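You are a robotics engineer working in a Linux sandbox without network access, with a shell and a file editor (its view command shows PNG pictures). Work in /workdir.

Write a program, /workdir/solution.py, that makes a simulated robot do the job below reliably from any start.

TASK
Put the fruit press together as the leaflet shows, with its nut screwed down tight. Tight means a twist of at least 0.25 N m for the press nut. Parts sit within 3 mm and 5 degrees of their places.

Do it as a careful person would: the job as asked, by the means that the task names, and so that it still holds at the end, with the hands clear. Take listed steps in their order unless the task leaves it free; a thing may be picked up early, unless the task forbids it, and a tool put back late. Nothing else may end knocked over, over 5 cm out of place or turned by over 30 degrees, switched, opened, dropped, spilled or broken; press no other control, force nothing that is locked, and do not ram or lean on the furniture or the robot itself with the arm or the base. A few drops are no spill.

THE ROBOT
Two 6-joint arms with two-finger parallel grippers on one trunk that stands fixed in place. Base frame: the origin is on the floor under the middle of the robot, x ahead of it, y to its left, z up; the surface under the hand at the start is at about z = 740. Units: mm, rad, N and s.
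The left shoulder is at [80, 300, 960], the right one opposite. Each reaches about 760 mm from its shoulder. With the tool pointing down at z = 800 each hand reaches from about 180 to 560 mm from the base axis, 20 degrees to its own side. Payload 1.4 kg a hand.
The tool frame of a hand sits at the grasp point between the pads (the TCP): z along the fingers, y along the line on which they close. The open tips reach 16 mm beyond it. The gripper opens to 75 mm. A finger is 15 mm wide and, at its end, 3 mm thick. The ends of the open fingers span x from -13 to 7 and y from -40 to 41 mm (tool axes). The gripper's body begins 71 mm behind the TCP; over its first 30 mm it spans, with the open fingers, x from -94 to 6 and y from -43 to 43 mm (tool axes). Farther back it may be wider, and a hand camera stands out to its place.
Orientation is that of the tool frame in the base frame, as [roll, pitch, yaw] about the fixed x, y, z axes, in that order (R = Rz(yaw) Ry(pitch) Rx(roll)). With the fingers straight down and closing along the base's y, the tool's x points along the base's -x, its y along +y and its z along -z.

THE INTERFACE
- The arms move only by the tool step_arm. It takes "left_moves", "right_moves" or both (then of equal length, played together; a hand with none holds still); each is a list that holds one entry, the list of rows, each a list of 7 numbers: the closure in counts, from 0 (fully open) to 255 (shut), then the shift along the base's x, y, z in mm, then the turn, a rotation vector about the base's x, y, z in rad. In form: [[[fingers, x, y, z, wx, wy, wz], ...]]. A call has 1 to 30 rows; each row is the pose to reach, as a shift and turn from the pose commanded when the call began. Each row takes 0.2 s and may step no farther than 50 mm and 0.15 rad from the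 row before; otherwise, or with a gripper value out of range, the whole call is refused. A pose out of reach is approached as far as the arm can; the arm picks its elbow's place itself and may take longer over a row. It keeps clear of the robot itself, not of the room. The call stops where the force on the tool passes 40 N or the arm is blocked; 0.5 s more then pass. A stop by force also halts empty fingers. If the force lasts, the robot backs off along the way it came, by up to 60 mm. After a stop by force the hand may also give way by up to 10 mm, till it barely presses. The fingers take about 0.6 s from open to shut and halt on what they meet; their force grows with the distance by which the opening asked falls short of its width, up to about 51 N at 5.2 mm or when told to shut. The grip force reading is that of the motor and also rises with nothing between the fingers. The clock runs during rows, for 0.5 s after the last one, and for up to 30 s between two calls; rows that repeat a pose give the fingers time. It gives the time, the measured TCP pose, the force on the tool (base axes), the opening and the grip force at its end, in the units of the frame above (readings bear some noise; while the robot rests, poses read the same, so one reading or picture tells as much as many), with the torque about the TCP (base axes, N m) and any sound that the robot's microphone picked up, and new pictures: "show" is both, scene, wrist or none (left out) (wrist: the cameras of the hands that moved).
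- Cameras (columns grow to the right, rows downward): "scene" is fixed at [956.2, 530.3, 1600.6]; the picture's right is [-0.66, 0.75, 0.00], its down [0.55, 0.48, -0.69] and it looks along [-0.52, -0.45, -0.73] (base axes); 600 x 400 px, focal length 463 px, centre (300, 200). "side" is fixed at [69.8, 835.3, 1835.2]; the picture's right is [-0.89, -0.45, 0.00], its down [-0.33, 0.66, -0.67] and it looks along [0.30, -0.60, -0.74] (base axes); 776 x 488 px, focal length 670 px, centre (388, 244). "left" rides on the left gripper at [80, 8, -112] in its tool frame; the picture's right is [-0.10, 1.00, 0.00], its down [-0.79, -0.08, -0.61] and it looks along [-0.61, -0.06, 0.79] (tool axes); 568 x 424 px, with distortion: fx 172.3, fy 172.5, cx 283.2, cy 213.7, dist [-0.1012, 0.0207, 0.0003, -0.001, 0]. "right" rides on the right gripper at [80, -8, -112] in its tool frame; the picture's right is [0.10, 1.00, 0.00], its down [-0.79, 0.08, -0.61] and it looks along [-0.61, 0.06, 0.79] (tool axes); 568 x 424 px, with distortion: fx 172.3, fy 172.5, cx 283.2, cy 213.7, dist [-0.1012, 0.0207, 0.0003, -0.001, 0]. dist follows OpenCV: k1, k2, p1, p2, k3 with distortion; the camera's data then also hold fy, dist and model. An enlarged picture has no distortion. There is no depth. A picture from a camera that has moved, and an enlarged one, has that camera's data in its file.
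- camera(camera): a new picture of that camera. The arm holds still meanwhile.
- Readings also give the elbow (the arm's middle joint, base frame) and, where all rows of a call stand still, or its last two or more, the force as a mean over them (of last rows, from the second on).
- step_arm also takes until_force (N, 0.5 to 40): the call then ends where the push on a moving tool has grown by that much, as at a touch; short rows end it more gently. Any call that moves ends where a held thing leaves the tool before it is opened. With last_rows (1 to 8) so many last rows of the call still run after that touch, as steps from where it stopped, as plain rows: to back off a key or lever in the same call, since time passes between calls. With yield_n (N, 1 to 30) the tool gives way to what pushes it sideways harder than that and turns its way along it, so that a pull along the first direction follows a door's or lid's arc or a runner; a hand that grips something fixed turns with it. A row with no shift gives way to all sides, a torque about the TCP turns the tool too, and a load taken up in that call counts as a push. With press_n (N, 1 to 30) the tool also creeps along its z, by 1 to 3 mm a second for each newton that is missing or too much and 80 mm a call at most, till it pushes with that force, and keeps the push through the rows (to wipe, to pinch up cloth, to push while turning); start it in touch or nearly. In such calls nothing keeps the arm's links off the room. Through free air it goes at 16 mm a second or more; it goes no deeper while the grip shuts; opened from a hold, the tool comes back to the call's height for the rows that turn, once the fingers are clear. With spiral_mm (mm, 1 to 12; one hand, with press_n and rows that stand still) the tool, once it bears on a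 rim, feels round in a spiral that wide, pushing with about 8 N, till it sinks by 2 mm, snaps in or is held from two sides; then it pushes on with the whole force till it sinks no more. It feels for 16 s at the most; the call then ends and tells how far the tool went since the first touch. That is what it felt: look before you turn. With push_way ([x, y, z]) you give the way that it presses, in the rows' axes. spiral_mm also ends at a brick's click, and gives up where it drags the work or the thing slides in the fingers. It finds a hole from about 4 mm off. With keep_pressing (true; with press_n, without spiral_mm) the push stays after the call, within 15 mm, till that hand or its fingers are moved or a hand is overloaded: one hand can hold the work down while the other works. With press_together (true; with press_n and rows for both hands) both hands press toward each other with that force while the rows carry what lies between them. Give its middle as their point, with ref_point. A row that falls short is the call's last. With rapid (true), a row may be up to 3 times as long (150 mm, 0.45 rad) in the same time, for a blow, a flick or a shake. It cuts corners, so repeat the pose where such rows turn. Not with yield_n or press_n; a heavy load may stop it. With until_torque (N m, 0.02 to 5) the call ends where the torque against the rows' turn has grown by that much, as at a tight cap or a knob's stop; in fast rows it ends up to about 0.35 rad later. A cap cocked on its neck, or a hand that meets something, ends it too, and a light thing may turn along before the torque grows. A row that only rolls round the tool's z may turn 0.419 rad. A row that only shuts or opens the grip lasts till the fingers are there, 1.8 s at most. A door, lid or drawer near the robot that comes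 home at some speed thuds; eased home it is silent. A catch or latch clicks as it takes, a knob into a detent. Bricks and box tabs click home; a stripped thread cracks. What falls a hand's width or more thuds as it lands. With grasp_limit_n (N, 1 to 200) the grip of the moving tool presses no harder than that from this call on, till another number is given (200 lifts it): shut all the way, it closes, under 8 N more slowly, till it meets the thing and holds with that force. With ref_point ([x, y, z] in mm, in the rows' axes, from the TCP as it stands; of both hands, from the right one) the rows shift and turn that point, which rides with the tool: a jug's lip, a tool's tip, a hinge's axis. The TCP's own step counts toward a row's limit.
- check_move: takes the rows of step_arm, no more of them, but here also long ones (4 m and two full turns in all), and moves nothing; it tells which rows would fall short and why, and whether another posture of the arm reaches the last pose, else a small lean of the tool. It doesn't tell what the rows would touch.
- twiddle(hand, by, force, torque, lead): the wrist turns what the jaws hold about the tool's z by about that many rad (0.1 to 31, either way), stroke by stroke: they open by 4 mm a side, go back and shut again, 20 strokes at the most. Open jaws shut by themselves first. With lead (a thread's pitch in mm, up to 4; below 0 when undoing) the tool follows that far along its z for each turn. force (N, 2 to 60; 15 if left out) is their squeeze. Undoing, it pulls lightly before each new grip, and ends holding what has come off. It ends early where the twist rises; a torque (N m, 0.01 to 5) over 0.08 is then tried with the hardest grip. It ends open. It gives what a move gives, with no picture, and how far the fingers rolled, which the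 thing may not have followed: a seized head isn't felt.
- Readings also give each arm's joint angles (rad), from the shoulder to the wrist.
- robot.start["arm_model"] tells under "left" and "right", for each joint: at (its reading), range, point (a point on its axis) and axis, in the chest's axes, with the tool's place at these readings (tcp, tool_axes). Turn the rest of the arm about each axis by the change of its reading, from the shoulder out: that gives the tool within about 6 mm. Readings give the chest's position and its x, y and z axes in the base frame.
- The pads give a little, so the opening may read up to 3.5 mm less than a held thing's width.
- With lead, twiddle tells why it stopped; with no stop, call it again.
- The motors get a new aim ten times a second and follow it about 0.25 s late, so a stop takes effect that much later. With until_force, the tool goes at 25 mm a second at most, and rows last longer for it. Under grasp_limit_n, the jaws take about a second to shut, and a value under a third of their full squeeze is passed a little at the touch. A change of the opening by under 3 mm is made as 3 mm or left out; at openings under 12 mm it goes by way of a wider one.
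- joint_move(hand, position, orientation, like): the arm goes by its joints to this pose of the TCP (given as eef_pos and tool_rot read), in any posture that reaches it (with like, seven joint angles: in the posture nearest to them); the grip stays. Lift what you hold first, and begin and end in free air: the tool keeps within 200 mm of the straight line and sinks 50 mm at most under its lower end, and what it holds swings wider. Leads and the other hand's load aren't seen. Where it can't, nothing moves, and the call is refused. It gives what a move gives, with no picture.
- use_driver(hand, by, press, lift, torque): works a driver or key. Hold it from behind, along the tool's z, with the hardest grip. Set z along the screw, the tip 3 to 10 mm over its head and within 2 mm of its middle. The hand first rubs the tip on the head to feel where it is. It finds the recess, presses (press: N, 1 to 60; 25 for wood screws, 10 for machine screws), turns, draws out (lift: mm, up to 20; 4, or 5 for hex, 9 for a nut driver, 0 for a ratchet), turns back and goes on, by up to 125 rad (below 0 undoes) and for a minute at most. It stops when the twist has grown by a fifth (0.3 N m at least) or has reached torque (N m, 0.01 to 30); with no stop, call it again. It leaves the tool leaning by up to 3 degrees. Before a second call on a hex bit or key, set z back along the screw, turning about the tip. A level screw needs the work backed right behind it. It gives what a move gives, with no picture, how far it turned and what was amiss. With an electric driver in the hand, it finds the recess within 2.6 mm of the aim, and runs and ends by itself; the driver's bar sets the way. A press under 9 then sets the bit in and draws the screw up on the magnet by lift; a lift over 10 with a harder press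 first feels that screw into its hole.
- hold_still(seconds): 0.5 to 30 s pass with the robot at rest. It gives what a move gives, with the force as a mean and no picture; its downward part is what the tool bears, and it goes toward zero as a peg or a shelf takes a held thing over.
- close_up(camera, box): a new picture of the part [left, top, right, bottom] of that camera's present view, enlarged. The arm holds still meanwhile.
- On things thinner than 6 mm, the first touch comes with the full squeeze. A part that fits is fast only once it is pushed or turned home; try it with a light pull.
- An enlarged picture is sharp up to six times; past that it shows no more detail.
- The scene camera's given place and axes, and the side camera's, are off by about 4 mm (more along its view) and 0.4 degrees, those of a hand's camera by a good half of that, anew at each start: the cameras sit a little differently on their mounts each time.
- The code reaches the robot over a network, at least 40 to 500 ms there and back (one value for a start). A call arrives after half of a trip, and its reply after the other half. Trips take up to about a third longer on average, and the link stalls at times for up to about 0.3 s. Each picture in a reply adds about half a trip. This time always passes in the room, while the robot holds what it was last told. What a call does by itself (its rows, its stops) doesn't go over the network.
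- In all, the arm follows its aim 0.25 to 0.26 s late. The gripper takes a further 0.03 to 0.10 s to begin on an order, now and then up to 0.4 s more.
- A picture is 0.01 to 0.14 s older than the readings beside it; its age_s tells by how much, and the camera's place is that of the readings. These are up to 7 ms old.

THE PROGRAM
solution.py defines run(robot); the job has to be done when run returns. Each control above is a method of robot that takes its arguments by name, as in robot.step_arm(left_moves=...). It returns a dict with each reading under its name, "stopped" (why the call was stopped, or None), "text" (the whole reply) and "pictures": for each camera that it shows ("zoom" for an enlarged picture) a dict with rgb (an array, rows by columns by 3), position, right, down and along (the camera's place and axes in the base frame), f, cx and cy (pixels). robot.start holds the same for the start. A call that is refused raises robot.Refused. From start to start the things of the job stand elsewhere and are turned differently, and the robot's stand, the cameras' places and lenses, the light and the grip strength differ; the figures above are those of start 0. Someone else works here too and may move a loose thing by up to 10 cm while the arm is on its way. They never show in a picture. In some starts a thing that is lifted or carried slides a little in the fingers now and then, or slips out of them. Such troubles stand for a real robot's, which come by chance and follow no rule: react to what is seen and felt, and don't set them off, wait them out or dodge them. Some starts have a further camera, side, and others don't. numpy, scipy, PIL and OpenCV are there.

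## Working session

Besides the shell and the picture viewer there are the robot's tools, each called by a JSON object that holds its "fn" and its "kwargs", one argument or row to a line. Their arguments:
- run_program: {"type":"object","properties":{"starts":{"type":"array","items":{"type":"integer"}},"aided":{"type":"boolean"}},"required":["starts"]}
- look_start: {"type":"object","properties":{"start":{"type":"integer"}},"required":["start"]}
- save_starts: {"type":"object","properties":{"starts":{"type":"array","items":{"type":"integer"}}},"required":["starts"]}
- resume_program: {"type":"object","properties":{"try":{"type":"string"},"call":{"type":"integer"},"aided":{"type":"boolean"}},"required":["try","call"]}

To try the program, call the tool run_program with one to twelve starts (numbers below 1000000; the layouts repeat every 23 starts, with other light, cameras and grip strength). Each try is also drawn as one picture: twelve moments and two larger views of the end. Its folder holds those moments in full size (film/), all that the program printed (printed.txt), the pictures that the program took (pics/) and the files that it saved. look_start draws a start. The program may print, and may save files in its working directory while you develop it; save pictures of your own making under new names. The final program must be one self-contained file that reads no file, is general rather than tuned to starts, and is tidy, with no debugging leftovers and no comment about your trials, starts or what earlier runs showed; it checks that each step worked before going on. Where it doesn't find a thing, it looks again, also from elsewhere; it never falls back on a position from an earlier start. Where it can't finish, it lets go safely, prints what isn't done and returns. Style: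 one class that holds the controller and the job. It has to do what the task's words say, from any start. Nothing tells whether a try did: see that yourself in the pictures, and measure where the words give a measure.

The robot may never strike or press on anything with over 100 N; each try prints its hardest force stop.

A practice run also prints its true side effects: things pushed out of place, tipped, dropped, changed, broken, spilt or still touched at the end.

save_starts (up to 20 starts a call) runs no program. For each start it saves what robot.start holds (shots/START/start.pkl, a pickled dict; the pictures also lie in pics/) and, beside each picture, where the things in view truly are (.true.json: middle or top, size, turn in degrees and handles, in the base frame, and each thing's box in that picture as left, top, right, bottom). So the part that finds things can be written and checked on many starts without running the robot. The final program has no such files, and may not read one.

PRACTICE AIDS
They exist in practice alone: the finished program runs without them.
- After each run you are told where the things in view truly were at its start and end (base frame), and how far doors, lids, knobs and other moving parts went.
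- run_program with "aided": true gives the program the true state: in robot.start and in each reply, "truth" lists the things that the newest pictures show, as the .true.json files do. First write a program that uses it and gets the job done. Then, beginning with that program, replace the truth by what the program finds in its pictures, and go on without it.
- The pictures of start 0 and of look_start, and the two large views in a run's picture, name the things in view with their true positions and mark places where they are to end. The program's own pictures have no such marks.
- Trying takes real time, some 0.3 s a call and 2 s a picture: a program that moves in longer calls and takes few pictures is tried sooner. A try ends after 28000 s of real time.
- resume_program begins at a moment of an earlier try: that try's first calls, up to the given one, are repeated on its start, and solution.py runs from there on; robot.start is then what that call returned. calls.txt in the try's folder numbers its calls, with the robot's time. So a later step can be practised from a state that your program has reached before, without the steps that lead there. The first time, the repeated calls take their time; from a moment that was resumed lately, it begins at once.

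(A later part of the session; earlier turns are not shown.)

```bash
cd /workdir; cat src/c_parts.py
```

```text
# ----------------------------------------------------------------------------------------------------- gripper

PAD, TIP = np.array([-2.0, 0, 9]), np.array([0.0, 0, 15])  # in the tool frame
FINGERTIP = np.array([(-6, 0, 16), (6.5, 0, 16)])

# A finger's sections in the tool frame: z, back x, front x, inner y and outer y (from the pad's face).
FINGER = np.array([(16, -7.4, 5.8, 0.4, 2.2), (10, -9.6, 6.5, 0, 3.4), (-2, -20.5, 5.4, 0.2, 5.9),
                   (-20, -36.1, 7.8, 1.3, 8.8), (-42, -57.6, 6.6, 3.0, 19.5), (-60, -94, 7, 3, 25)])


@cache
def gripper_shape(opening):
    rings = [level(rect(back, front, opening / 2 + inner, opening / 2 + outer), z) for z, back, front, inner, outer in FINGER]
    finger = join([loft([rings[i + 1], rings[i]], RUBBER, 2.0) for i in range(len(rings) - 1)])
    finger = join([plain(finger), only_marks(finger, (np.abs(finger.marks[:, 1, 2]) > 0.1) & (finger.marks[:, 0, 2] > -30))])
    body = [box(-94, 8, -64, 64, -88, -57, RUBBER), box(-10, 70, -9, 9, -130, -112, RUBBER)]
    return join([finger, mirrored(finger), *map(plain, body)])


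@cache
def gripper_balls(opening):
    """Balls (x, y, z, radius) that fill the gripper and its camera."""
    balls = []
    for z in (14.7, 11.5, 8, 4, 0, -4, -8.5, -13, -18, -24, -31, -39, -49):
        radius = np.interp(-z, [-16, 9, 25, 36, 46], [2.4, 7, 13, 18, 25]) / 2
        back = np.interp(-z, [-16, 4, 20, 34, 41, 49], [-6, -20, -35, -50, -60, -90])
        xs = np.linspace(7 - radius, back + 1.3 * radius, int((7 - back) / max(3.5, 1.3 * radius)) + 1)
        balls += [(x, side * (opening / 2 + radius), z, radius) for x in xs for side in (1, -1)]
    balls += [(x, y, -73, 14) for x in (-83, -63, -44, -24, -4) for y in (-33, -11, 11, 33)]
    balls += [(-44, 0, -100, 32), (-44, 0, -130, 32), (-44, 0, -170, 42), (-82, 0, -97, 17), (86, 0, -118, 20)]
    return np.array(balls + [(x, 0, -121, 9) for x in range(-10, 70, 14)])


def placed_balls(tools, balls):
    return balls[:, :3] @ tools[:, :3, :3].transpose(0, 2, 1) + tools[:, None, :3, 3]


def clearance(centres, radii, obstacles, far=30.0, bench=1.0):
    """For each set of balls (sets x balls x 3), its least distance to the (solid, pose) pairs and to the bench, where
    the distance to the bench counts that many times."""
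    x, y, z = np.moveaxis(centres, -1, 0).copy()
    least, reach = (bench * (z - BENCH_Z - radii)).min(1, initial=far), radii + far
    west, east, south, north, under = x - reach, x + reach, y - reach, y + reach, z - reach
    for solid, T in obstacles:
        corners = apply(T, np.vstack(solid.corners))
        low, high = corners.min(0), corners.max(0)
        near = (under < high[2]) & (east > low[0]) & (west < high[0]) & (north > low[1]) & (south < high[1])
        sets, balls = np.nonzero(near)
        if len(sets):
            np.minimum.at(least, sets, gaps(solid, apply(inv(T), centres[sets, balls])) - radii[balls])
    return least


def fits_around(solid, T, opening):
    """Whether the open gripper at that pose keeps off a solid, with some play between its fingers."""
    balls = gripper_balls(opening - 6)
    return (gaps(solid, apply(T, balls[:, :3])) - balls[:, 3]).min() > -0.8


def unhindered(part, T, obstacles):
    """Whether a part could be at that pose without running into the obstacles."""
    points = apply(T, np.vstack([part.skin, part.core]))
    return clearance(points[None], np.zeros(len(points)), obstacles, bench=0.6)[0] > -4


def over(tools, height, axial=False):
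    """Tool poses drawn back by that height: upward, though not along the closing line, or else along the fingers."""
    closing = tools[..., :3, 1]
    way = np.where(np.expand_dims(axial, -1), -tools[..., :3, 2], UP - closing * closing[..., 2:])
    return shifted(tools, height * unit(way))


def arm_shape(hand, q):
    """Rough solids for an arm's links."""
    T, points, axes = chain(hand, q)
    ends = [*points[1:5], apply(T, [-44, 0, -88])]
    links = []
    for a, b, across in zip(ends, ends[1:], [*axes[1:4], T[:3, 1]]):
        along = unit(b - a)
        link = plain(box(-42, 42, -42, 42, -30, np.linalg.norm(b - a) + 10, RUBBER, step=np.inf))
        links.append(moved(link, pose(a, np.column_stack([np.cross(across, along), across, along]))))
    return join(links)


def arm_obstacles(hand, q, T, opening):
    """An arm in that posture, with its tool at T, as the other hand has to keep off it."""
    camera = box(66, 106, -20, 20, -138, -98, RUBBER, step=np.inf)
    return [(arm_shape(hand, q), np.eye(4)), (grown(join([gripper_shape(round(opening)), camera]), 7), T)]


# ------------------------------------------------------------------------------------------------------- parts
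# A part's origin lies under its middle, on what it stands on. The base's x points away from its spout.

FLOOR, WALL_TOP, SPINDLE_TOP = 45.0, 65.6, 165.4
PLATE_TOP = FLOOR + 22
BLOCK_TOP = PLATE_TOP + 66
STAVE_TOP = FLOOR + 100
NUT_SEAT = BLOCK_TOP + 16
BAR_HEIGHT, CRANK_RADIUS = 29.6, 48.0  # on the nut
RACK_SLOTS = 42.0 * np.arange(-2, 3)
GAP_TO_TAKE, GAP_TO_LEAVE = 14.0, 8.0  # how much wider than a part the fingers open


def drum(radius, z0, z1, look=BENCH):
    return plain(lathe([(0, z0), (radius, z0), (radius, z1), (0, z1)], look))


def base_shape():
    wall = lathe([(95.2, FLOOR), (98.5, 41.2), (100.5, 41.2), (102.33, 65), (98.1, 65)], RED, (-2.977, 2.977), 4)
    outer = (wall.marks[:, 0, 2] > 60) | (np.hypot(*wall.marks[:, 0, :2].T) > 100)
    pocket = join([box(57.87, 61.91, -11, 11, FLOOR, WALL_TOP, RED), box(72.42, 77.56, -11, 11, FLOOR, WALL_TOP, RED)])
    divider = loft([level([(65.6, -3.5), (74.05, -6.1), (74.05, 6.1), (65.6, 3.5)], z) for z in (FLOOR, 65.8)], RED)
    foot = box(95, 126.1, -13.6, 13.6, 0, 6.4, RED)
    half = join([box(-135.3, -98, 15.73, 19.44, FLOOR, 65, RED), box(-112.95, -109.05, 11, 15.73, FLOOR, 64, RED),
                 box(-121.8, -117.85, 11, 15.73, FLOOR, 64, RED), box(-2, 2, 8.9, 58, FLOOR, 53, RED)])
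    return join([plain(wall), only_marks(wall, outer), drum(100, 41.2, FLOOR, RED), half, mirrored(half),
                 box(-135.3, -95, -19.3, 19.3, 41.2, FLOOR, RED),
                 around(join([moved(pocket, standing(yaw=np.pi / 10)), divider]), 10),
                 around(join([plain(foot), only_marks(foot, foot.marks[:, 0, 0] > 110)]), 3), drum(8.16, FLOOR, 99.6, RED),
                 lathe([(0, 99.6), (8.16, 99.6), (8.16, 163), (4.4, SPINDLE_TOP), (0, SPINDLE_TOP)], STEEL)])


def plate_shape():
    angles = np.arccos(3 / 56) * np.linspace(-1, 1, 31)
    arc = list(56.1 * np.column_stack([np.cos(angles), np.sin(angles)]))

    def slab(outline, step=np.inf):
        return loft([level(outline, 0), level(outline, 22)], OAK, step)

    side = join([slab([(3, 10), (55, 10)] + arc[18::2]), box(5, 28, 39.1, 46.1, 22, 29.7, OAK, top=(2, 2))])
    return join([only_marks(slab(arc + [(3.1, 9.9), (9.8, 9.9), (9.8, -9.9), (3.1, -9.9)], 3.0)), side, mirrored(side),
                 slab([(9.8, -10), (55, -10), (56, 0), (55, 10), (9.8, 10)]), box(16, 49.8, -12.1, 12.1, 22, 42, OAK)])


def rack_shape():
    ends = zip([-101.8, *(RACK_SLOTS + 5.9)], [*(RACK_SLOTS - 5.9), 101.8])
    return join([box(-101.8, 101.8, -30, 30, 0, 7, PINE, step=4)] + [box(a, b, -30, 30, 7, 27.4, PINE) for a, b in ends])


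def holder_shape():
    return join([box(-20.7, 20.7, -25, 25, 0, 7, PINE), around(box(2.9, 20.7, -25, 25, 7, 17.5, PINE), 2)])


def hoop_shape():
    lip = lathe([(62.7, 20), (77.2, 20), (77.2, 22), (62.7, 22)], STEEL, step=5)
    shown = (lip.marks[:, 0, 2] > 21) | (np.hypot(*lip.marks[:, 0, :2].T) < 64)
    return join([plain(lip), only_marks(lip, shown), plain(lathe([(75.2, 0), (77.2, 0), (77.2, 20), (75.2, 20)], STEEL))])


def collar_shape():
    return join([lathe([(8.73, 0), (18.05, 0), (18.05, 16), (8.73, 16)], IRON),
                 lathe([(17, 0), (28.05, 0), (28.05, 8.9), (17, 8.9)], IRON)])


def nut_shape():
    bar = lathe([(0, 17), (6.1, 17), (6.1, 58.2), (3.8, 60.5), (0, 60.5)], STEEL)
    return join([lathe([(0, 0), (17, 0), (17, 36.5), (12.8, 40.7), (0, 40.7)], RED, step=2),
                 around(moved(bar, pose([0, 0, BAR_HEIGHT], about(1, np.pi / 2))), 2)])


def tool_turn(yaw, lean):
    """The tool pointing down, leaned forward about its closing line, then turned about the vertical."""
    return about(2, yaw) @ about(1, -np.asarray(lean)) @ DOWNWARD


def grips(closing, width, places, heights, cost=0.0, rest=np.eye(4), slant=0.0, axial=False):
    """Grips on a part that rests so: at that yaw of the closing line, with the pads over each of the places and the
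    fingertips at each of the heights. With a slant, which reaches farther, the closing line slopes and the part swings
    into line about its top edge as the fingers shut; if axial, they come along their length instead of straight down.
    Each grip is the tool's pose in the part's frame and its opening as it comes, the same as it holds, how little it
    is liked, and whether it is axial."""
    leans = np.radians(range(-50, 71, 5))
    for yaw, lean, xy, height in product((closing - np.pi / 2, closing + np.pi / 2), leans, places, heights):
        R = tool_turn(yaw, lean)
        pad = np.r_[xy, height - ((FINGERTIP - PAD) @ R.T)[:, 2].min()]
        come = inv(rest) @ pose(pad, rot(slant * about(2, closing)[:, 1]) @ R) @ pose(-PAD)
        hold = inv(rest) @ pose(pad + 18 * abs(slant) * UP, R) @ pose(-PAD)
        off_centre = np.linalg.norm(xy - np.mean(places, 0))
        yield (come, round(min(width + GAP_TO_TAKE + 55 * abs(slant), 75)), hold, width,
               cost + 0.8 * (lean - 0.2) ** 2 + 0.01 * off_centre + 0.04 * (height - heights[0]), axial)


def kind(name, shape, turns, solid=None, mass=0.0, ways=(), approach=(), **traits):
    """A kind of part. turns: how often in a full turn it looks alike. solid: what stands in the hand's way. ways: the
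    grips on it. approach: the stops (aside along its x, height) on the way into its place, the last one just over its
    guides. Further traits: fits, how often in a turn it fits its place; lying, the poses that it may fall over into;
    flips, whether it looks alike upside down; give, how far it may shift and swing in a sound grip; slides, whether
    its place leaves it play; drop, the height from which it is let go."""
    solid = solid or plain(shape)
    skin = np.vstack([shape.marks[:, 0]] + solid.corners)
    low, high = skin.min(0), skin.max(0)
    core = np.random.default_rng(0).uniform(low, high, (3000, 3))
    traits = {'fits': turns, 'lying': [], 'flips': False, 'give': (1.5, 0.022), 'slides': False, 'drop': 0, **traits}
    part = SimpleNamespace(**traits, name=name, shape=shape, turns=turns, solid=solid, mass=mass,
                           skin=skin[np.unique((skin / 9).round(), axis=0, return_index=True)[1]],
                           core=core[gaps(shape, core) < 0][:60], middle=(low + high) / 2,
                           size=np.linalg.norm(high - low) / 2, approach=np.array([(x, 0, z) for x, z in approach]))
    part.rests = [pose(-part.middle * [1, 1, 0])] + part.lying
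    part.likes = turned(turns)
    if part.flips:
        part.likes = np.vstack([part.likes, part.likes @ pose(2 * part.middle, about(0, np.pi))])
    columns = zip(*(grip for way in ways for grip in way if fits_around(solid, *grip[:2])))
    names = 'comes', 'spans', 'holds', 'widths', 'costs', 'axial'
    part.grips = SimpleNamespace(**dict(zip(names, map(np.array, columns))))
    return part


def loaded(stand, part, places, turns=1):
    """A stand with parts at those places in it, as one thing to look for."""
    pieces = [(stand, np.eye(4))] + [(part, T) for T in places]
    return kind(part.name, join([moved(piece.shape, T) for piece, T in pieces]), turns, stand.solid, pieces=pieces)


def tipped(axis, length, thickness):
    """The pose on the bench of a box of that length that has fallen over about that axis."""
    R = about(axis, np.pi / 2)
    return pose(thickness / 2 * UP - R @ (length / 2 * UP), R)


def upside_down(height):
    return pose(height * UP, about(0, np.pi))


def along_x(*xs):
    return [(x, 0) for x in xs]


def along_y(*ys):
    return [(0, y) for y in ys]


BASE = kind('base', base_shape(), 1, join([
    around(loft([level([(55, -15), (101, -27), (101, 27), (55, 15)], z) for z in (40, 66)], RED), 12), drum(60, 40, 54),
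    drum(8.3, 54, SPINDLE_TOP), box(-136, -95, -20, 20, 40, 65.5, RED),
    around(join([box(80, 105, -14, 14, 0, 40, RED), box(95, 127, -14, 14, 0, 12, RED)]), 3)]))
RACK = kind('rack', rack_shape(), 2, box(-102, 102, -30, 30, 0, 28, PINE))
HOLDER = kind('holder', holder_shape(), 2, box(-21, 21, -25, 25, 0, 18, PINE))
STRAINER = kind('strainer', box(-1.6, 1.6, -14.9, 14.9, 0, 36, STEEL, step=2), 2, None, 0.02,
                [grips(0, 3, along_y(-4, 0, 4), [23.5]), grips(0, 3, along_y(-12, 12), [23.5], 0.6, axial=True),
                 grips(np.pi / 2, 30, along_x(12, 9, 0), [0.6], 0.3, tipped(1, 36, 3.2))],
                [(0, 34), (0, 23)], lying=[tipped(1, 36, 3.2)], flips=True, give=(1.0, 0.015))
PLATE_ON_EDGE = pose(-3 * UP, about(1, -np.pi / 2))
PLATE = kind('half plate', plate_shape(), 1, None, 0.08,
             [grips(np.pi / 2, 24, along_x(22, 27, 33, 38, 42), [25, 29, 32]),
              grips(0, 34, [(33, y) for y in (-8, -4, 0, 4, 8)], [25, 29], 0.3),
              grips(np.pi / 2, 7, list(product((11, 17), (-42.6, 42.6))), [22], 0.6),
              grips(0, 22, [(-11, y) for y in (-27, 27)], [30], 0.6, PLATE_ON_EDGE),
              grips(0, 52, [(29, y) for y in (-17, 17)], [23], 0.6, upside_down(42))],
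             [(12, 40), (0, 25)], lying=[PLATE_ON_EDGE, upside_down(42)], slides=True)
BLOCK = kind('block', box(-12, 12, -40.1, 40.1, 0, 66, BEECH), 2, None, 0.09,
             [grips(0, 24, along_y(-34, -30, -23, -12, 0, 12, 23, 30, 34), [42, 48, 53]),
              *(grips(0, 24, along_y(-12, 0, 12), [34], 2.5 * abs(a), slant=a) for a in (-0.75, -0.6, 0.6, 0.75)),
              grips(np.pi / 2, 66, [(0, 0)], [56], 0.6, tipped(0, 66, 80.2)),
              grips(0, 66, along_y(28, 15, 0), [3, 8], 0.6, tipped(1, 66, 24))],
             [(8, 34), (0.5, 12)], lying=[tipped(0, 66, 80.2), tipped(1, 66, 24)], flips=True, slides=True)
STAVE = kind('stave', box(-5.05, 5.05, -16.5, 16.5, 0, 100, OAK, top=(1.8, 2), foot=(1.8, 2)), 2, None, 0.025,
             [grips(0, 10, along_y(-6, -3, 0, 3, 6), [76, 80]), grips(np.pi / 2, 33, [(0, 0)], [78, 84], 0.3),
              grips(np.pi / 2, 33, along_x(40, 32, 16, 0), [1.5], 0.6, tipped(1, 100, 10.1)),
              grips(0, 10, along_y(40, 20, 0), [16], 0.9, tipped(0, 100, 33))],
             [(0, 36), (0, 24)], lying=[tipped(1, 100, 10.1), tipped(0, 100, 33)], flips=True, give=(0.7, 0.007))
HOOP = kind('hoop', hoop_shape(), 36, None, 0.2, [grips(0, 14.5, [(70, 0)], [10])], [(0, 34), (0, 23)],
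            give=(1.5, 0.05), slides=True, drop=8)
COLLAR = kind('collar', collar_shape(), 24, join([drum(28, 0, 9), drum(18, 9, 16)]), 0.2,
              [grips(0, 36, [(0, 0)], [8.5]), grips(0, 56, [(0, 0)], [4], 0.6, upside_down(16))],
              [(0, 48), (0, 37)], lying=[upside_down(16)])
NUT_ON_SIDE = pose([0, 20, 17], about(0, np.pi / 2))
NUT = kind('nut', nut_shape(), 2, join([drum(17, 0, 41), box(-60.5, 60.5, -6, 6, 23.5, 35.7, STEEL)]), 0.29,
           [grips(np.pi / 2, 34, [(0, 0)], [14, 26]), grips(np.pi / 2, 34, [(0, 0)], [27], 0.6, upside_down(40.7)),
            grips(np.pi / 2, 12, [(x, 20 - BAR_HEIGHT) for x in (-37, 37)], [9], 0.9, NUT_ON_SIDE)],
           [(0, 19), (0, 9)], lying=[NUT_ON_SIDE, upside_down(40.7)], fits=24)

# Stands, with the places of what they hold at the start.
STANDS = [(RACK, STAVE, [standing(x, 0, 8) for x in RACK_SLOTS]), (HOLDER, STRAINER, [standing(z=8)])]
DECK = [(-130, -440), (163, -440), (170, -433), (170, 433), (163, 440), (-130, 440)]
TRUNK = join([drum(60, 100, 900, RUBBER), loft([level(DECK, 48), level(DECK, 122)], RUBBER, np.inf),
              *(moved(drum(63, 100, 330, RUBBER), pose(point * [1, 1, 0])) for point in SHOULDER.values())])
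LEAFLET_ZONE = loft([level(rect(190, 500, -320, 230), 0), level(rect(350, 400, -320, 230), 250)], BENCH, np.inf)

# The leaflet's steps: each part and its place on the base.
STAVE_ANGLES = np.radians([18, -18, 54, -54, -90, 90, 126, -126, 162, -162])
STEPS = ([(STRAINER, standing(-115.4, 0, FLOOR))]
         + [(PLATE, standing(0, 0, FLOOR, yaw)) for yaw in (0, np.pi)]
         + [(BLOCK, standing(yaw=yaw) @ standing(25.5, 0, PLATE_TOP)) for yaw in (np.pi / 2, -np.pi / 2)]
         + [(STAVE, standing(yaw=yaw) @ standing(67.2, 0, FLOOR)) for yaw in STAVE_ANGLES]
         + [(HOOP, standing(z=STAVE_TOP - 19)), (COLLAR, standing(z=BLOCK_TOP)), (NUT, standing(z=SPINDLE_TOP - 5))])
```

```bash
cd /workdir; cat src/d_vision.py
```

```text
# ------------------------------------------------------------------------------------------------------ vision

def new_view(picture):
    """A picture as a pinhole view: colours, lens and the camera's pose."""
    rgb, f = picture['rgb'], picture['f']
    centre = np.array([picture['cx'], picture['cy']]) - 0.5
    if picture.get('dist') is not None:
        lens, straight = (np.array([[f, 0, centre[0]], [0, fy, centre[1]], [0, 0, 1]]) for fy in (picture['fy'], f))
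        rgb = cv2.undistort(rgb, lens, np.array(picture['dist'], float), None, straight)
    axes = Rotation.from_matrix(np.column_stack([picture['right'], picture['down'], picture['along']])).as_matrix()
    return SimpleNamespace(rgb=cv2.GaussianBlur(rgb.astype(np.float32), (0, 0), 0.7), f=f, centre=centre,
                           size=np.array(rgb.shape[1::-1]), camera=pose(picture['position'], axes), slopes={},
                           screens=[])


def project(view, points):
    P = apply(inv(view.camera), points)
    return view.centre + view.f * P[..., :2] / np.maximum(P[..., 2:], 1e-3), P[..., 2]


def sample(image, uv):
    flat = uv.reshape(-1, 2).astype(np.float32)
    padded = np.vstack([flat, np.zeros((1000 - len(flat) % 1000, 2), np.float32)]).reshape(-1, 1000, 2)
    got = cv2.remap(image, padded, None, cv2.INTER_LINEAR, borderMode=cv2.BORDER_REPLICATE)
    return got.reshape(-1, *image.shape[2:])[:len(flat)].reshape(uv.shape[:-1] + image.shape[2:])


def first_hits(view, rays, shapes):
    """Distance, face normal and look of what the view's rays meet first: the bench, an arm or a (shape, pose) pair."""
    eye = view.camera[:3, 3]
    reach = (BENCH_Z - eye[2]) / np.minimum(rays[:, 2], -1e-6)
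    normal, look = np.tile(UP, (len(rays), 1)), np.full(len(rays), BENCH)
    for shape, T in shapes + view.screens:
        t, n, seen = cast(shape, (eye - T[:3, 3]) @ T[:3, :3], rays @ T[:3, :3])
        nearer = t < reach
        reach[nearer], normal[nearer], look[nearer] = t[nearer], n[nearer] @ T[:3, :3].T, seen[nearer]
    return reach, normal, look


def visible_edges(view, shape, T, others):
    """The marks of a shape at T that the view shows among other (shape, pose) pairs, each with its place in the
    picture, the way out across it, and the change of colour to be expected that way."""
    eye, R = view.camera[:3, 3], T[:3, :3]
    marks, looks = marks_from(shape, apply(inv(T), eye))
    P, tangent, n1, n2 = apply(T, marks[:, 0]), marks[:, 1] @ R.T, marks[:, 2] @ R.T, marks[:, 3] @ R.T
    ray = unit(P - eye)
    f1, f2 = -(n1 * ray).sum(1), -(n2 * ray).sum(1)
    swap = (f2 > f1)[:, None]
    n1, n2, f1, f2 = np.where(swap, n2, n1), np.where(swap, n1, n2), np.maximum(f1, f2), np.minimum(f1, f2)
    uv, depth = project(view, P)
    keep = (f1 > 0.02) & (depth > 20) & (uv > 4).all(1) & (uv < view.size - 5).all(1)
    keep &= (np.abs((tangent * ray).sum(1)) < 0.97) & (((n1 * n2).sum(1) < 0.8) | (f2 < 0))
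    index = np.nonzero(keep)[0]
    P, uv, tangent, n1, n2, f2, ray, looks = (a[keep] for a in (P, uv, tangent, n1, n2, f2, ray, looks))
    beyond = np.cross(tangent, n1)
    across = unit(np.cross(tangent, ray))
    across *= np.sign((across * beyond).sum(1) * (beyond * n2).sum(1))[:, None]
    aim = P + 0.5 * np.where((f2 > 0)[:, None], unit(n1 + n2), across) - eye
    reach, normal, look = first_hits(view, unit(aim), [(shape, T)] + others)
    crease = f2 > 0.03
    normal[crease], look[crease] = n2[crease], looks[crease]
    change = LOOKS[look] - LOOKS[looks]
    change[:, 0] += 0.6 * (np.maximum(normal[:, 2], -0.3) - np.maximum(n1[:, 2], -0.3))
    strength = np.sqrt(change ** 2 @ TRUST)
    hidden = (reach < np.linalg.norm(aim, axis=1) - np.where(crease, 0.3, 1.6)) & (look != BENCH)
    keep = ~hidden & (strength > 0.2)
    index, P, uv, across, tangent, change, strength = (a[keep] for a in (index, P, uv, across, tangent, change, strength))
    way = unit(project(view, P + 0.5 * tangent)[0] - uv)[:, ::-1] * [1, -1]
    way *= np.sign((way * (project(view, P + 0.5 * across)[0] - uv)).sum(1, keepdims=True))
    return SimpleNamespace(index=index, local=marks[index, 0], uv=uv, way=way,
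                           weights=change * TRUST / (strength * (0.1 + 0.15 * strength))[:, None])


def pixel_motion(view, points, origin):
    """How points move in the picture (n x 2 x 6) when they are twisted about the origin."""
    Q = apply(inv(view.camera), points)
    slant = np.concatenate([np.tile(np.eye(2), (len(Q), 1, 1)), -(Q[:, :2] / Q[:, 2:])[..., None]], 2)
    shift = slant @ view.camera[:3, :3].T * (view.f / Q[:, 2])[:, None, None]
    return np.concatenate([shift, np.cross((points - origin)[:, None], shift)], 2)


def edge_peaks(view, edges, span):
    """Places within span pixels across each edge that show its change of colour, and how well (0 to 1)."""
    way = edges.way[:, None]
    line = edges.uv[:, None] + np.arange(-span - 2, span + 3)[:, None] * way
    colours = sum(sample(view.rgb, line + s * way[..., ::-1] * [1, -1]) for s in (-2, 0, 2)) / 3
    mean = cv2.blur(colours, (13, 1), borderType=cv2.BORDER_REPLICATE)[:, 1:-1] + 12
    slope = np.einsum('nkc,nc->nk', (colours[:, 2:] - colours[:, :-2]) / mean, edges.weights @ CHANNELS)
    a, b, c = slope[:, :-2], slope[:, 1:-1], slope[:, 2:]
    places = np.arange(-span, span + 1) + np.clip(0.5 * (a - c) / np.minimum(a - 2 * b + c, -1e-6), -0.5, 0.5)
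    return places, np.where((b >= a) & (b > c) & (b > 0.15), b ** 2 / (b ** 2 + 0.5), 0)


def nearest_peaks(places, scores, expected, spread):
    weights = scores * np.exp(-0.5 * ((places - expected[:, None]) / spread) ** 2)
    total = weights.sum(1)
    return (weights * places).sum(1) / np.maximum(total, 1e-9), total / (total + 0.15)


def agreement(view, edges, uv, blur):
    """For each placing uv (placings x marks x 2) of the edges, how well the blurred picture bears them out."""
    if blur not in view.slopes:
        shades = cv2.GaussianBlur(np.log(view.rgb + 12) @ CHANNELS.T.astype(np.float32), (0, 0), blur)
        view.slopes[blur] = [cv2.Sobel(shades, -1, 1 - k, k) * (blur / 8) for k in (0, 1)]
    slope = sum(np.einsum('pnc,nc->pn', sample(view.slopes[blur][k], uv), edges.weights * edges.way[:, k:k + 1])
                for k in (0, 1))
    slope = np.maximum(slope, 0) ** 2
    return (slope / (slope + 0.5)).mean(1)


def thinned(edges, most):
    keep = np.linspace(0, len(edges.uv) - 1, min(most, len(edges.uv))).astype(int)
    return SimpleNamespace(**{key: value[keep] for key, value in vars(edges).items()})


def rough_fit(views, shape, T, cov, others):
    """The likeliest pose of a shape within its doubt, by trying many in ever narrower rounds."""
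    root = np.linalg.cholesky(cov)
    seen = [(view, thinned(visible_edges(view, shape, T, others), 200)) for view in views]
    seen = [(view, e, pixel_motion(view, apply(T, e.local), T[:3, 3]) @ root) for view, e in seen if len(e.uv) > 5]
    if not seen:
        return T
    pixels = np.concatenate([motion.reshape(-1, 6) for _, _, motion in seen])
    power, ways = np.linalg.eigh(pixels.T @ pixels * 2 / len(pixels))
    power = np.sqrt(np.maximum(power, 1e-9))
    rng = np.random.default_rng(0)
    best = np.zeros((1, 6))
    for blur, reach in ((8, np.inf), (4, 8), (2, 4)) if power.max() > 16 else ((4, np.inf), (2, 4)):
        draws = rng.normal(size=(3000 if reach == np.inf else 1200, 6)) * np.minimum(1.3, reach / power) @ ways.T
        draws = np.vstack([best, best[rng.integers(len(best), size=len(draws))] + draws])
        scores = sum(agreement(view, e, e.uv + np.einsum('nak,pk->pna', motion, draws), blur)
                     for view, e, motion in seen) / len(seen) - 0.003 * (draws ** 2).sum(1)
        best = draws[np.argsort(-scores)[:20]]
    return twist(T, root @ best[0])


def fit(views, shape, prior, cov, others, rough=True):
    """Fits a shape to the edges in the views. Gives its pose, what the edges tell about that pose (information), the
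    share of its marks that they bear out (support) and the count of those in view."""
    T = rough_fit(views, shape, prior, cov, others) if rough else prior
    stiffness = np.linalg.inv(cov)
    information, support = np.zeros((6, 6)), np.zeros(0)
    for span, spreads in ((12, (5, 4, 3)), (7, (3, 2, 2)), (4, (1.5, 1.2, 1.2, 1.2))):
        seen = [(view, visible_edges(view, shape, T, others)) for view in views]
        seen = [(view, e, edge_peaks(view, e, span)) for view, e in seen if len(e.uv) > 3]
        for spread in np.repeat(spreads, 2) if seen else ():
            rows, misses, support = [], [], []
            for view, e, peaks in seen:
                points = apply(T, e.local)
                expected = ((project(view, points)[0] - e.uv) * e.way).sum(1)
                found, weight = nearest_peaks(*peaks, expected, spread)
                rows.append(np.einsum('na,nak->nk', e.way, pixel_motion(view, points, T[:3, 3])))
                misses.append(found - expected)
                support.append(weight)
            rows, misses, support = np.vstack(rows), np.concatenate(misses), np.concatenate(support)
            weighted = rows.T * support / (2 * spread) ** 2
            information = weighted @ rows
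            T = twist(T, np.linalg.solve(information + stiffness, 1.3 * weighted @ misses - stiffness @ offset(T, prior)))
    return SimpleNamespace(pose=T, information=information, support=support.sum() / (len(support) + 3),
                           count=len(support))


def in_frame(view, points):
    uv, depth = project(view, points)
    return (depth > 20) & (uv > 0).all(-1) & (uv < view.size).all(-1)


def colour_match(view, shape, T, shifts):
    """For each shift of a shape, the share of its solids at which the view shows their colour."""
    probes = slice(None, None, len(shape.looks) // 12 + 1)
    tints = LOOKS[shape.looks, 1:][probes]
    seen = sample(view.tints, project(view, apply(T, packed(shape)[1][probes]) + shifts[:, None])[0])
    return (np.linalg.norm(seen - tints, axis=2) < np.maximum(0.65 * np.linalg.norm(tints, axis=1), 0.22)).mean(1)


def search(views, part, rest, places, most):
    """Likely poses of a part that rests (a pose on the bench) at any turn near one of the places, the best first."""
    count = int(np.ceil(2 * np.pi * part.size / part.turns / 15))
    cells = np.unique(places // 180, axis=0, return_inverse=True)[1].ravel()
    for view in views:
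        view.tints = cv2.blur(np.log(view.rgb + 8) @ CHANNELS[1:].T.astype(np.float32), (3, 3))
        view.tints -= np.median(sample(view.tints, project(view, places)[0]), 0).clip(-0.15, 0.15)
    found = []
    for cell, yaw in product(np.unique(cells), 2 * np.pi / part.turns * np.arange(count) / count):
        T, shifts = standing(yaw=yaw) @ rest, places[cells == cell]
        scores = np.zeros(len(shifts))
        for view in views:
            match = colour_match(view, part.shape, T, shifts) * in_frame(view, apply(T, part.middle) + shifts)
            keep = match > 0.55
            if keep.any():
                near = shifts[keep].mean(0)
                edges = thinned(visible_edges(view, part.shape, shifted(T, near), []), 90)
                if len(edges.uv) > 10:
                    blur = np.clip(round(4 * view.f / np.linalg.norm(near - view.camera[:3, 3])), 2, 8)
                    uv = project(view, apply(T, edges.local) + shifts[keep][:, None])[0]
                    scores[keep] += agreement(view, edges, uv, blur) * match[keep]
        found += [(scores[i], shifted(T, shifts[i])) for i in np.argsort(-scores)[:6] if scores[i] > 0]
    return distinct(part, [T for _, T in sorted(found, key=lambda item: -item[0])], most)


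def colour_gauge(view, part, others):
    """A function that tells for sets of points how much better (-1 to 1) a part there would explain the view's
    colours than the known things do."""
    pixels = np.mgrid[1:view.size[0] - 1:3, 1:view.size[1] - 1:3].transpose(1, 2, 0)
    flat = pixels.reshape(-1, 2)
    reach, _, look = first_hits(view, unit(level((flat - view.centre) / view.f, 1)) @ view.camera[:3, :3].T, others)
    shades = np.log(sample(cv2.blur(view.rgb, (3, 3)), flat) + 8) @ CHANNELS.T
    shades -= np.median(shades - LOOKS[look], 0)
    own, known, weights = LOOKS[part.shape.looks[0]], LOOKS[look], TRUST * [0.5, 1, 1]
    gain = np.minimum((shades - known) ** 2 @ weights, 1) - (shades - own) ** 2 @ weights
    gain = (gain / (np.minimum((own - known) ** 2 @ weights, 1) + 0.2)).clip(-1, 1)

    def gauge(points):
        cells = np.moveaxis(project(view, points)[0] // 3, -1, 0).clip(-1, 1000).astype(int)
        index = np.ravel_multi_index(cells, pixels.shape[:2], 'clip')
        shown = in_frame(view, points) & (np.linalg.norm(points - view.camera[:3, 3], axis=-1) < reach[index] + 2)
        return (gain[index] * shown).mean(-1)

    return gauge


def search_tumbled(gauge, part, places, most):
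    """Likely poses of a part in any attitude over the places, by a colour gauge, the best first."""
    rng = np.random.default_rng(0)
    points = np.vstack([places + height * UP for height in range(4, 170, 6)])
    points = points[np.argsort(-gauge(points[:, None]))[:400]]
    R = Rotation.random(8000, random_state=0).as_matrix()
    middles = rng.choice(points, len(R)) + np.einsum('nab,nb->na', R, part.middle - rng.choice(part.core, len(R)))

    def scores(middles, R):
        core = middles[..., None, :] + (part.core - part.middle) @ np.swapaxes(R, -1, -2)
        return gauge(core) - np.maximum(BENCH_Z - core[..., 2].min(-1), 0) / 50

    keep = np.argsort(-scores(middles, R))[:40]
    middles, R = middles[keep], R[keep]
    for spread in np.geomspace(8, 1, 12):
        steps = rng.normal(size=(2, 40, 50, 3)) * spread * np.linspace(0, 1, 50)[:, None]
        middles = middles[:, None] + steps[0]
        R = Rotation.from_rotvec(steps[1].reshape(-1, 3) / 20).as_matrix().reshape(40, 50, 3, 3) @ R[:, None]
        best = np.arange(40), scores(middles, R).argmax(1)
        middles, R = middles[best], R[best]
    return distinct(part, pose(middles - R @ part.middle, R)[np.argsort(-scores(middles, R))], most)


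def likeness(part, T, S):
    """Of the poses in which a part looks as it does at T, the one nearest to S."""
    likes = T @ part.likes
    return likes[np.argmax((likes[:, :3, :3] * S[:3, :3]).sum((1, 2)))]


def apart(part, T, S):
    """The twist of a part's middle from the pose S to T, or to its likeness."""
    return offset(likeness(part, T, S) @ pose(part.middle), S @ pose(part.middle))


def distinct(part, poses, most):
    chosen = []
    for T in poses:
        if len(chosen) < most and all(np.linalg.norm(apart(part, T, S) * [1, 1, 1, 50, 50, 50]) > 16 for S in chosen):
            chosen.append(T)
    return chosen
```

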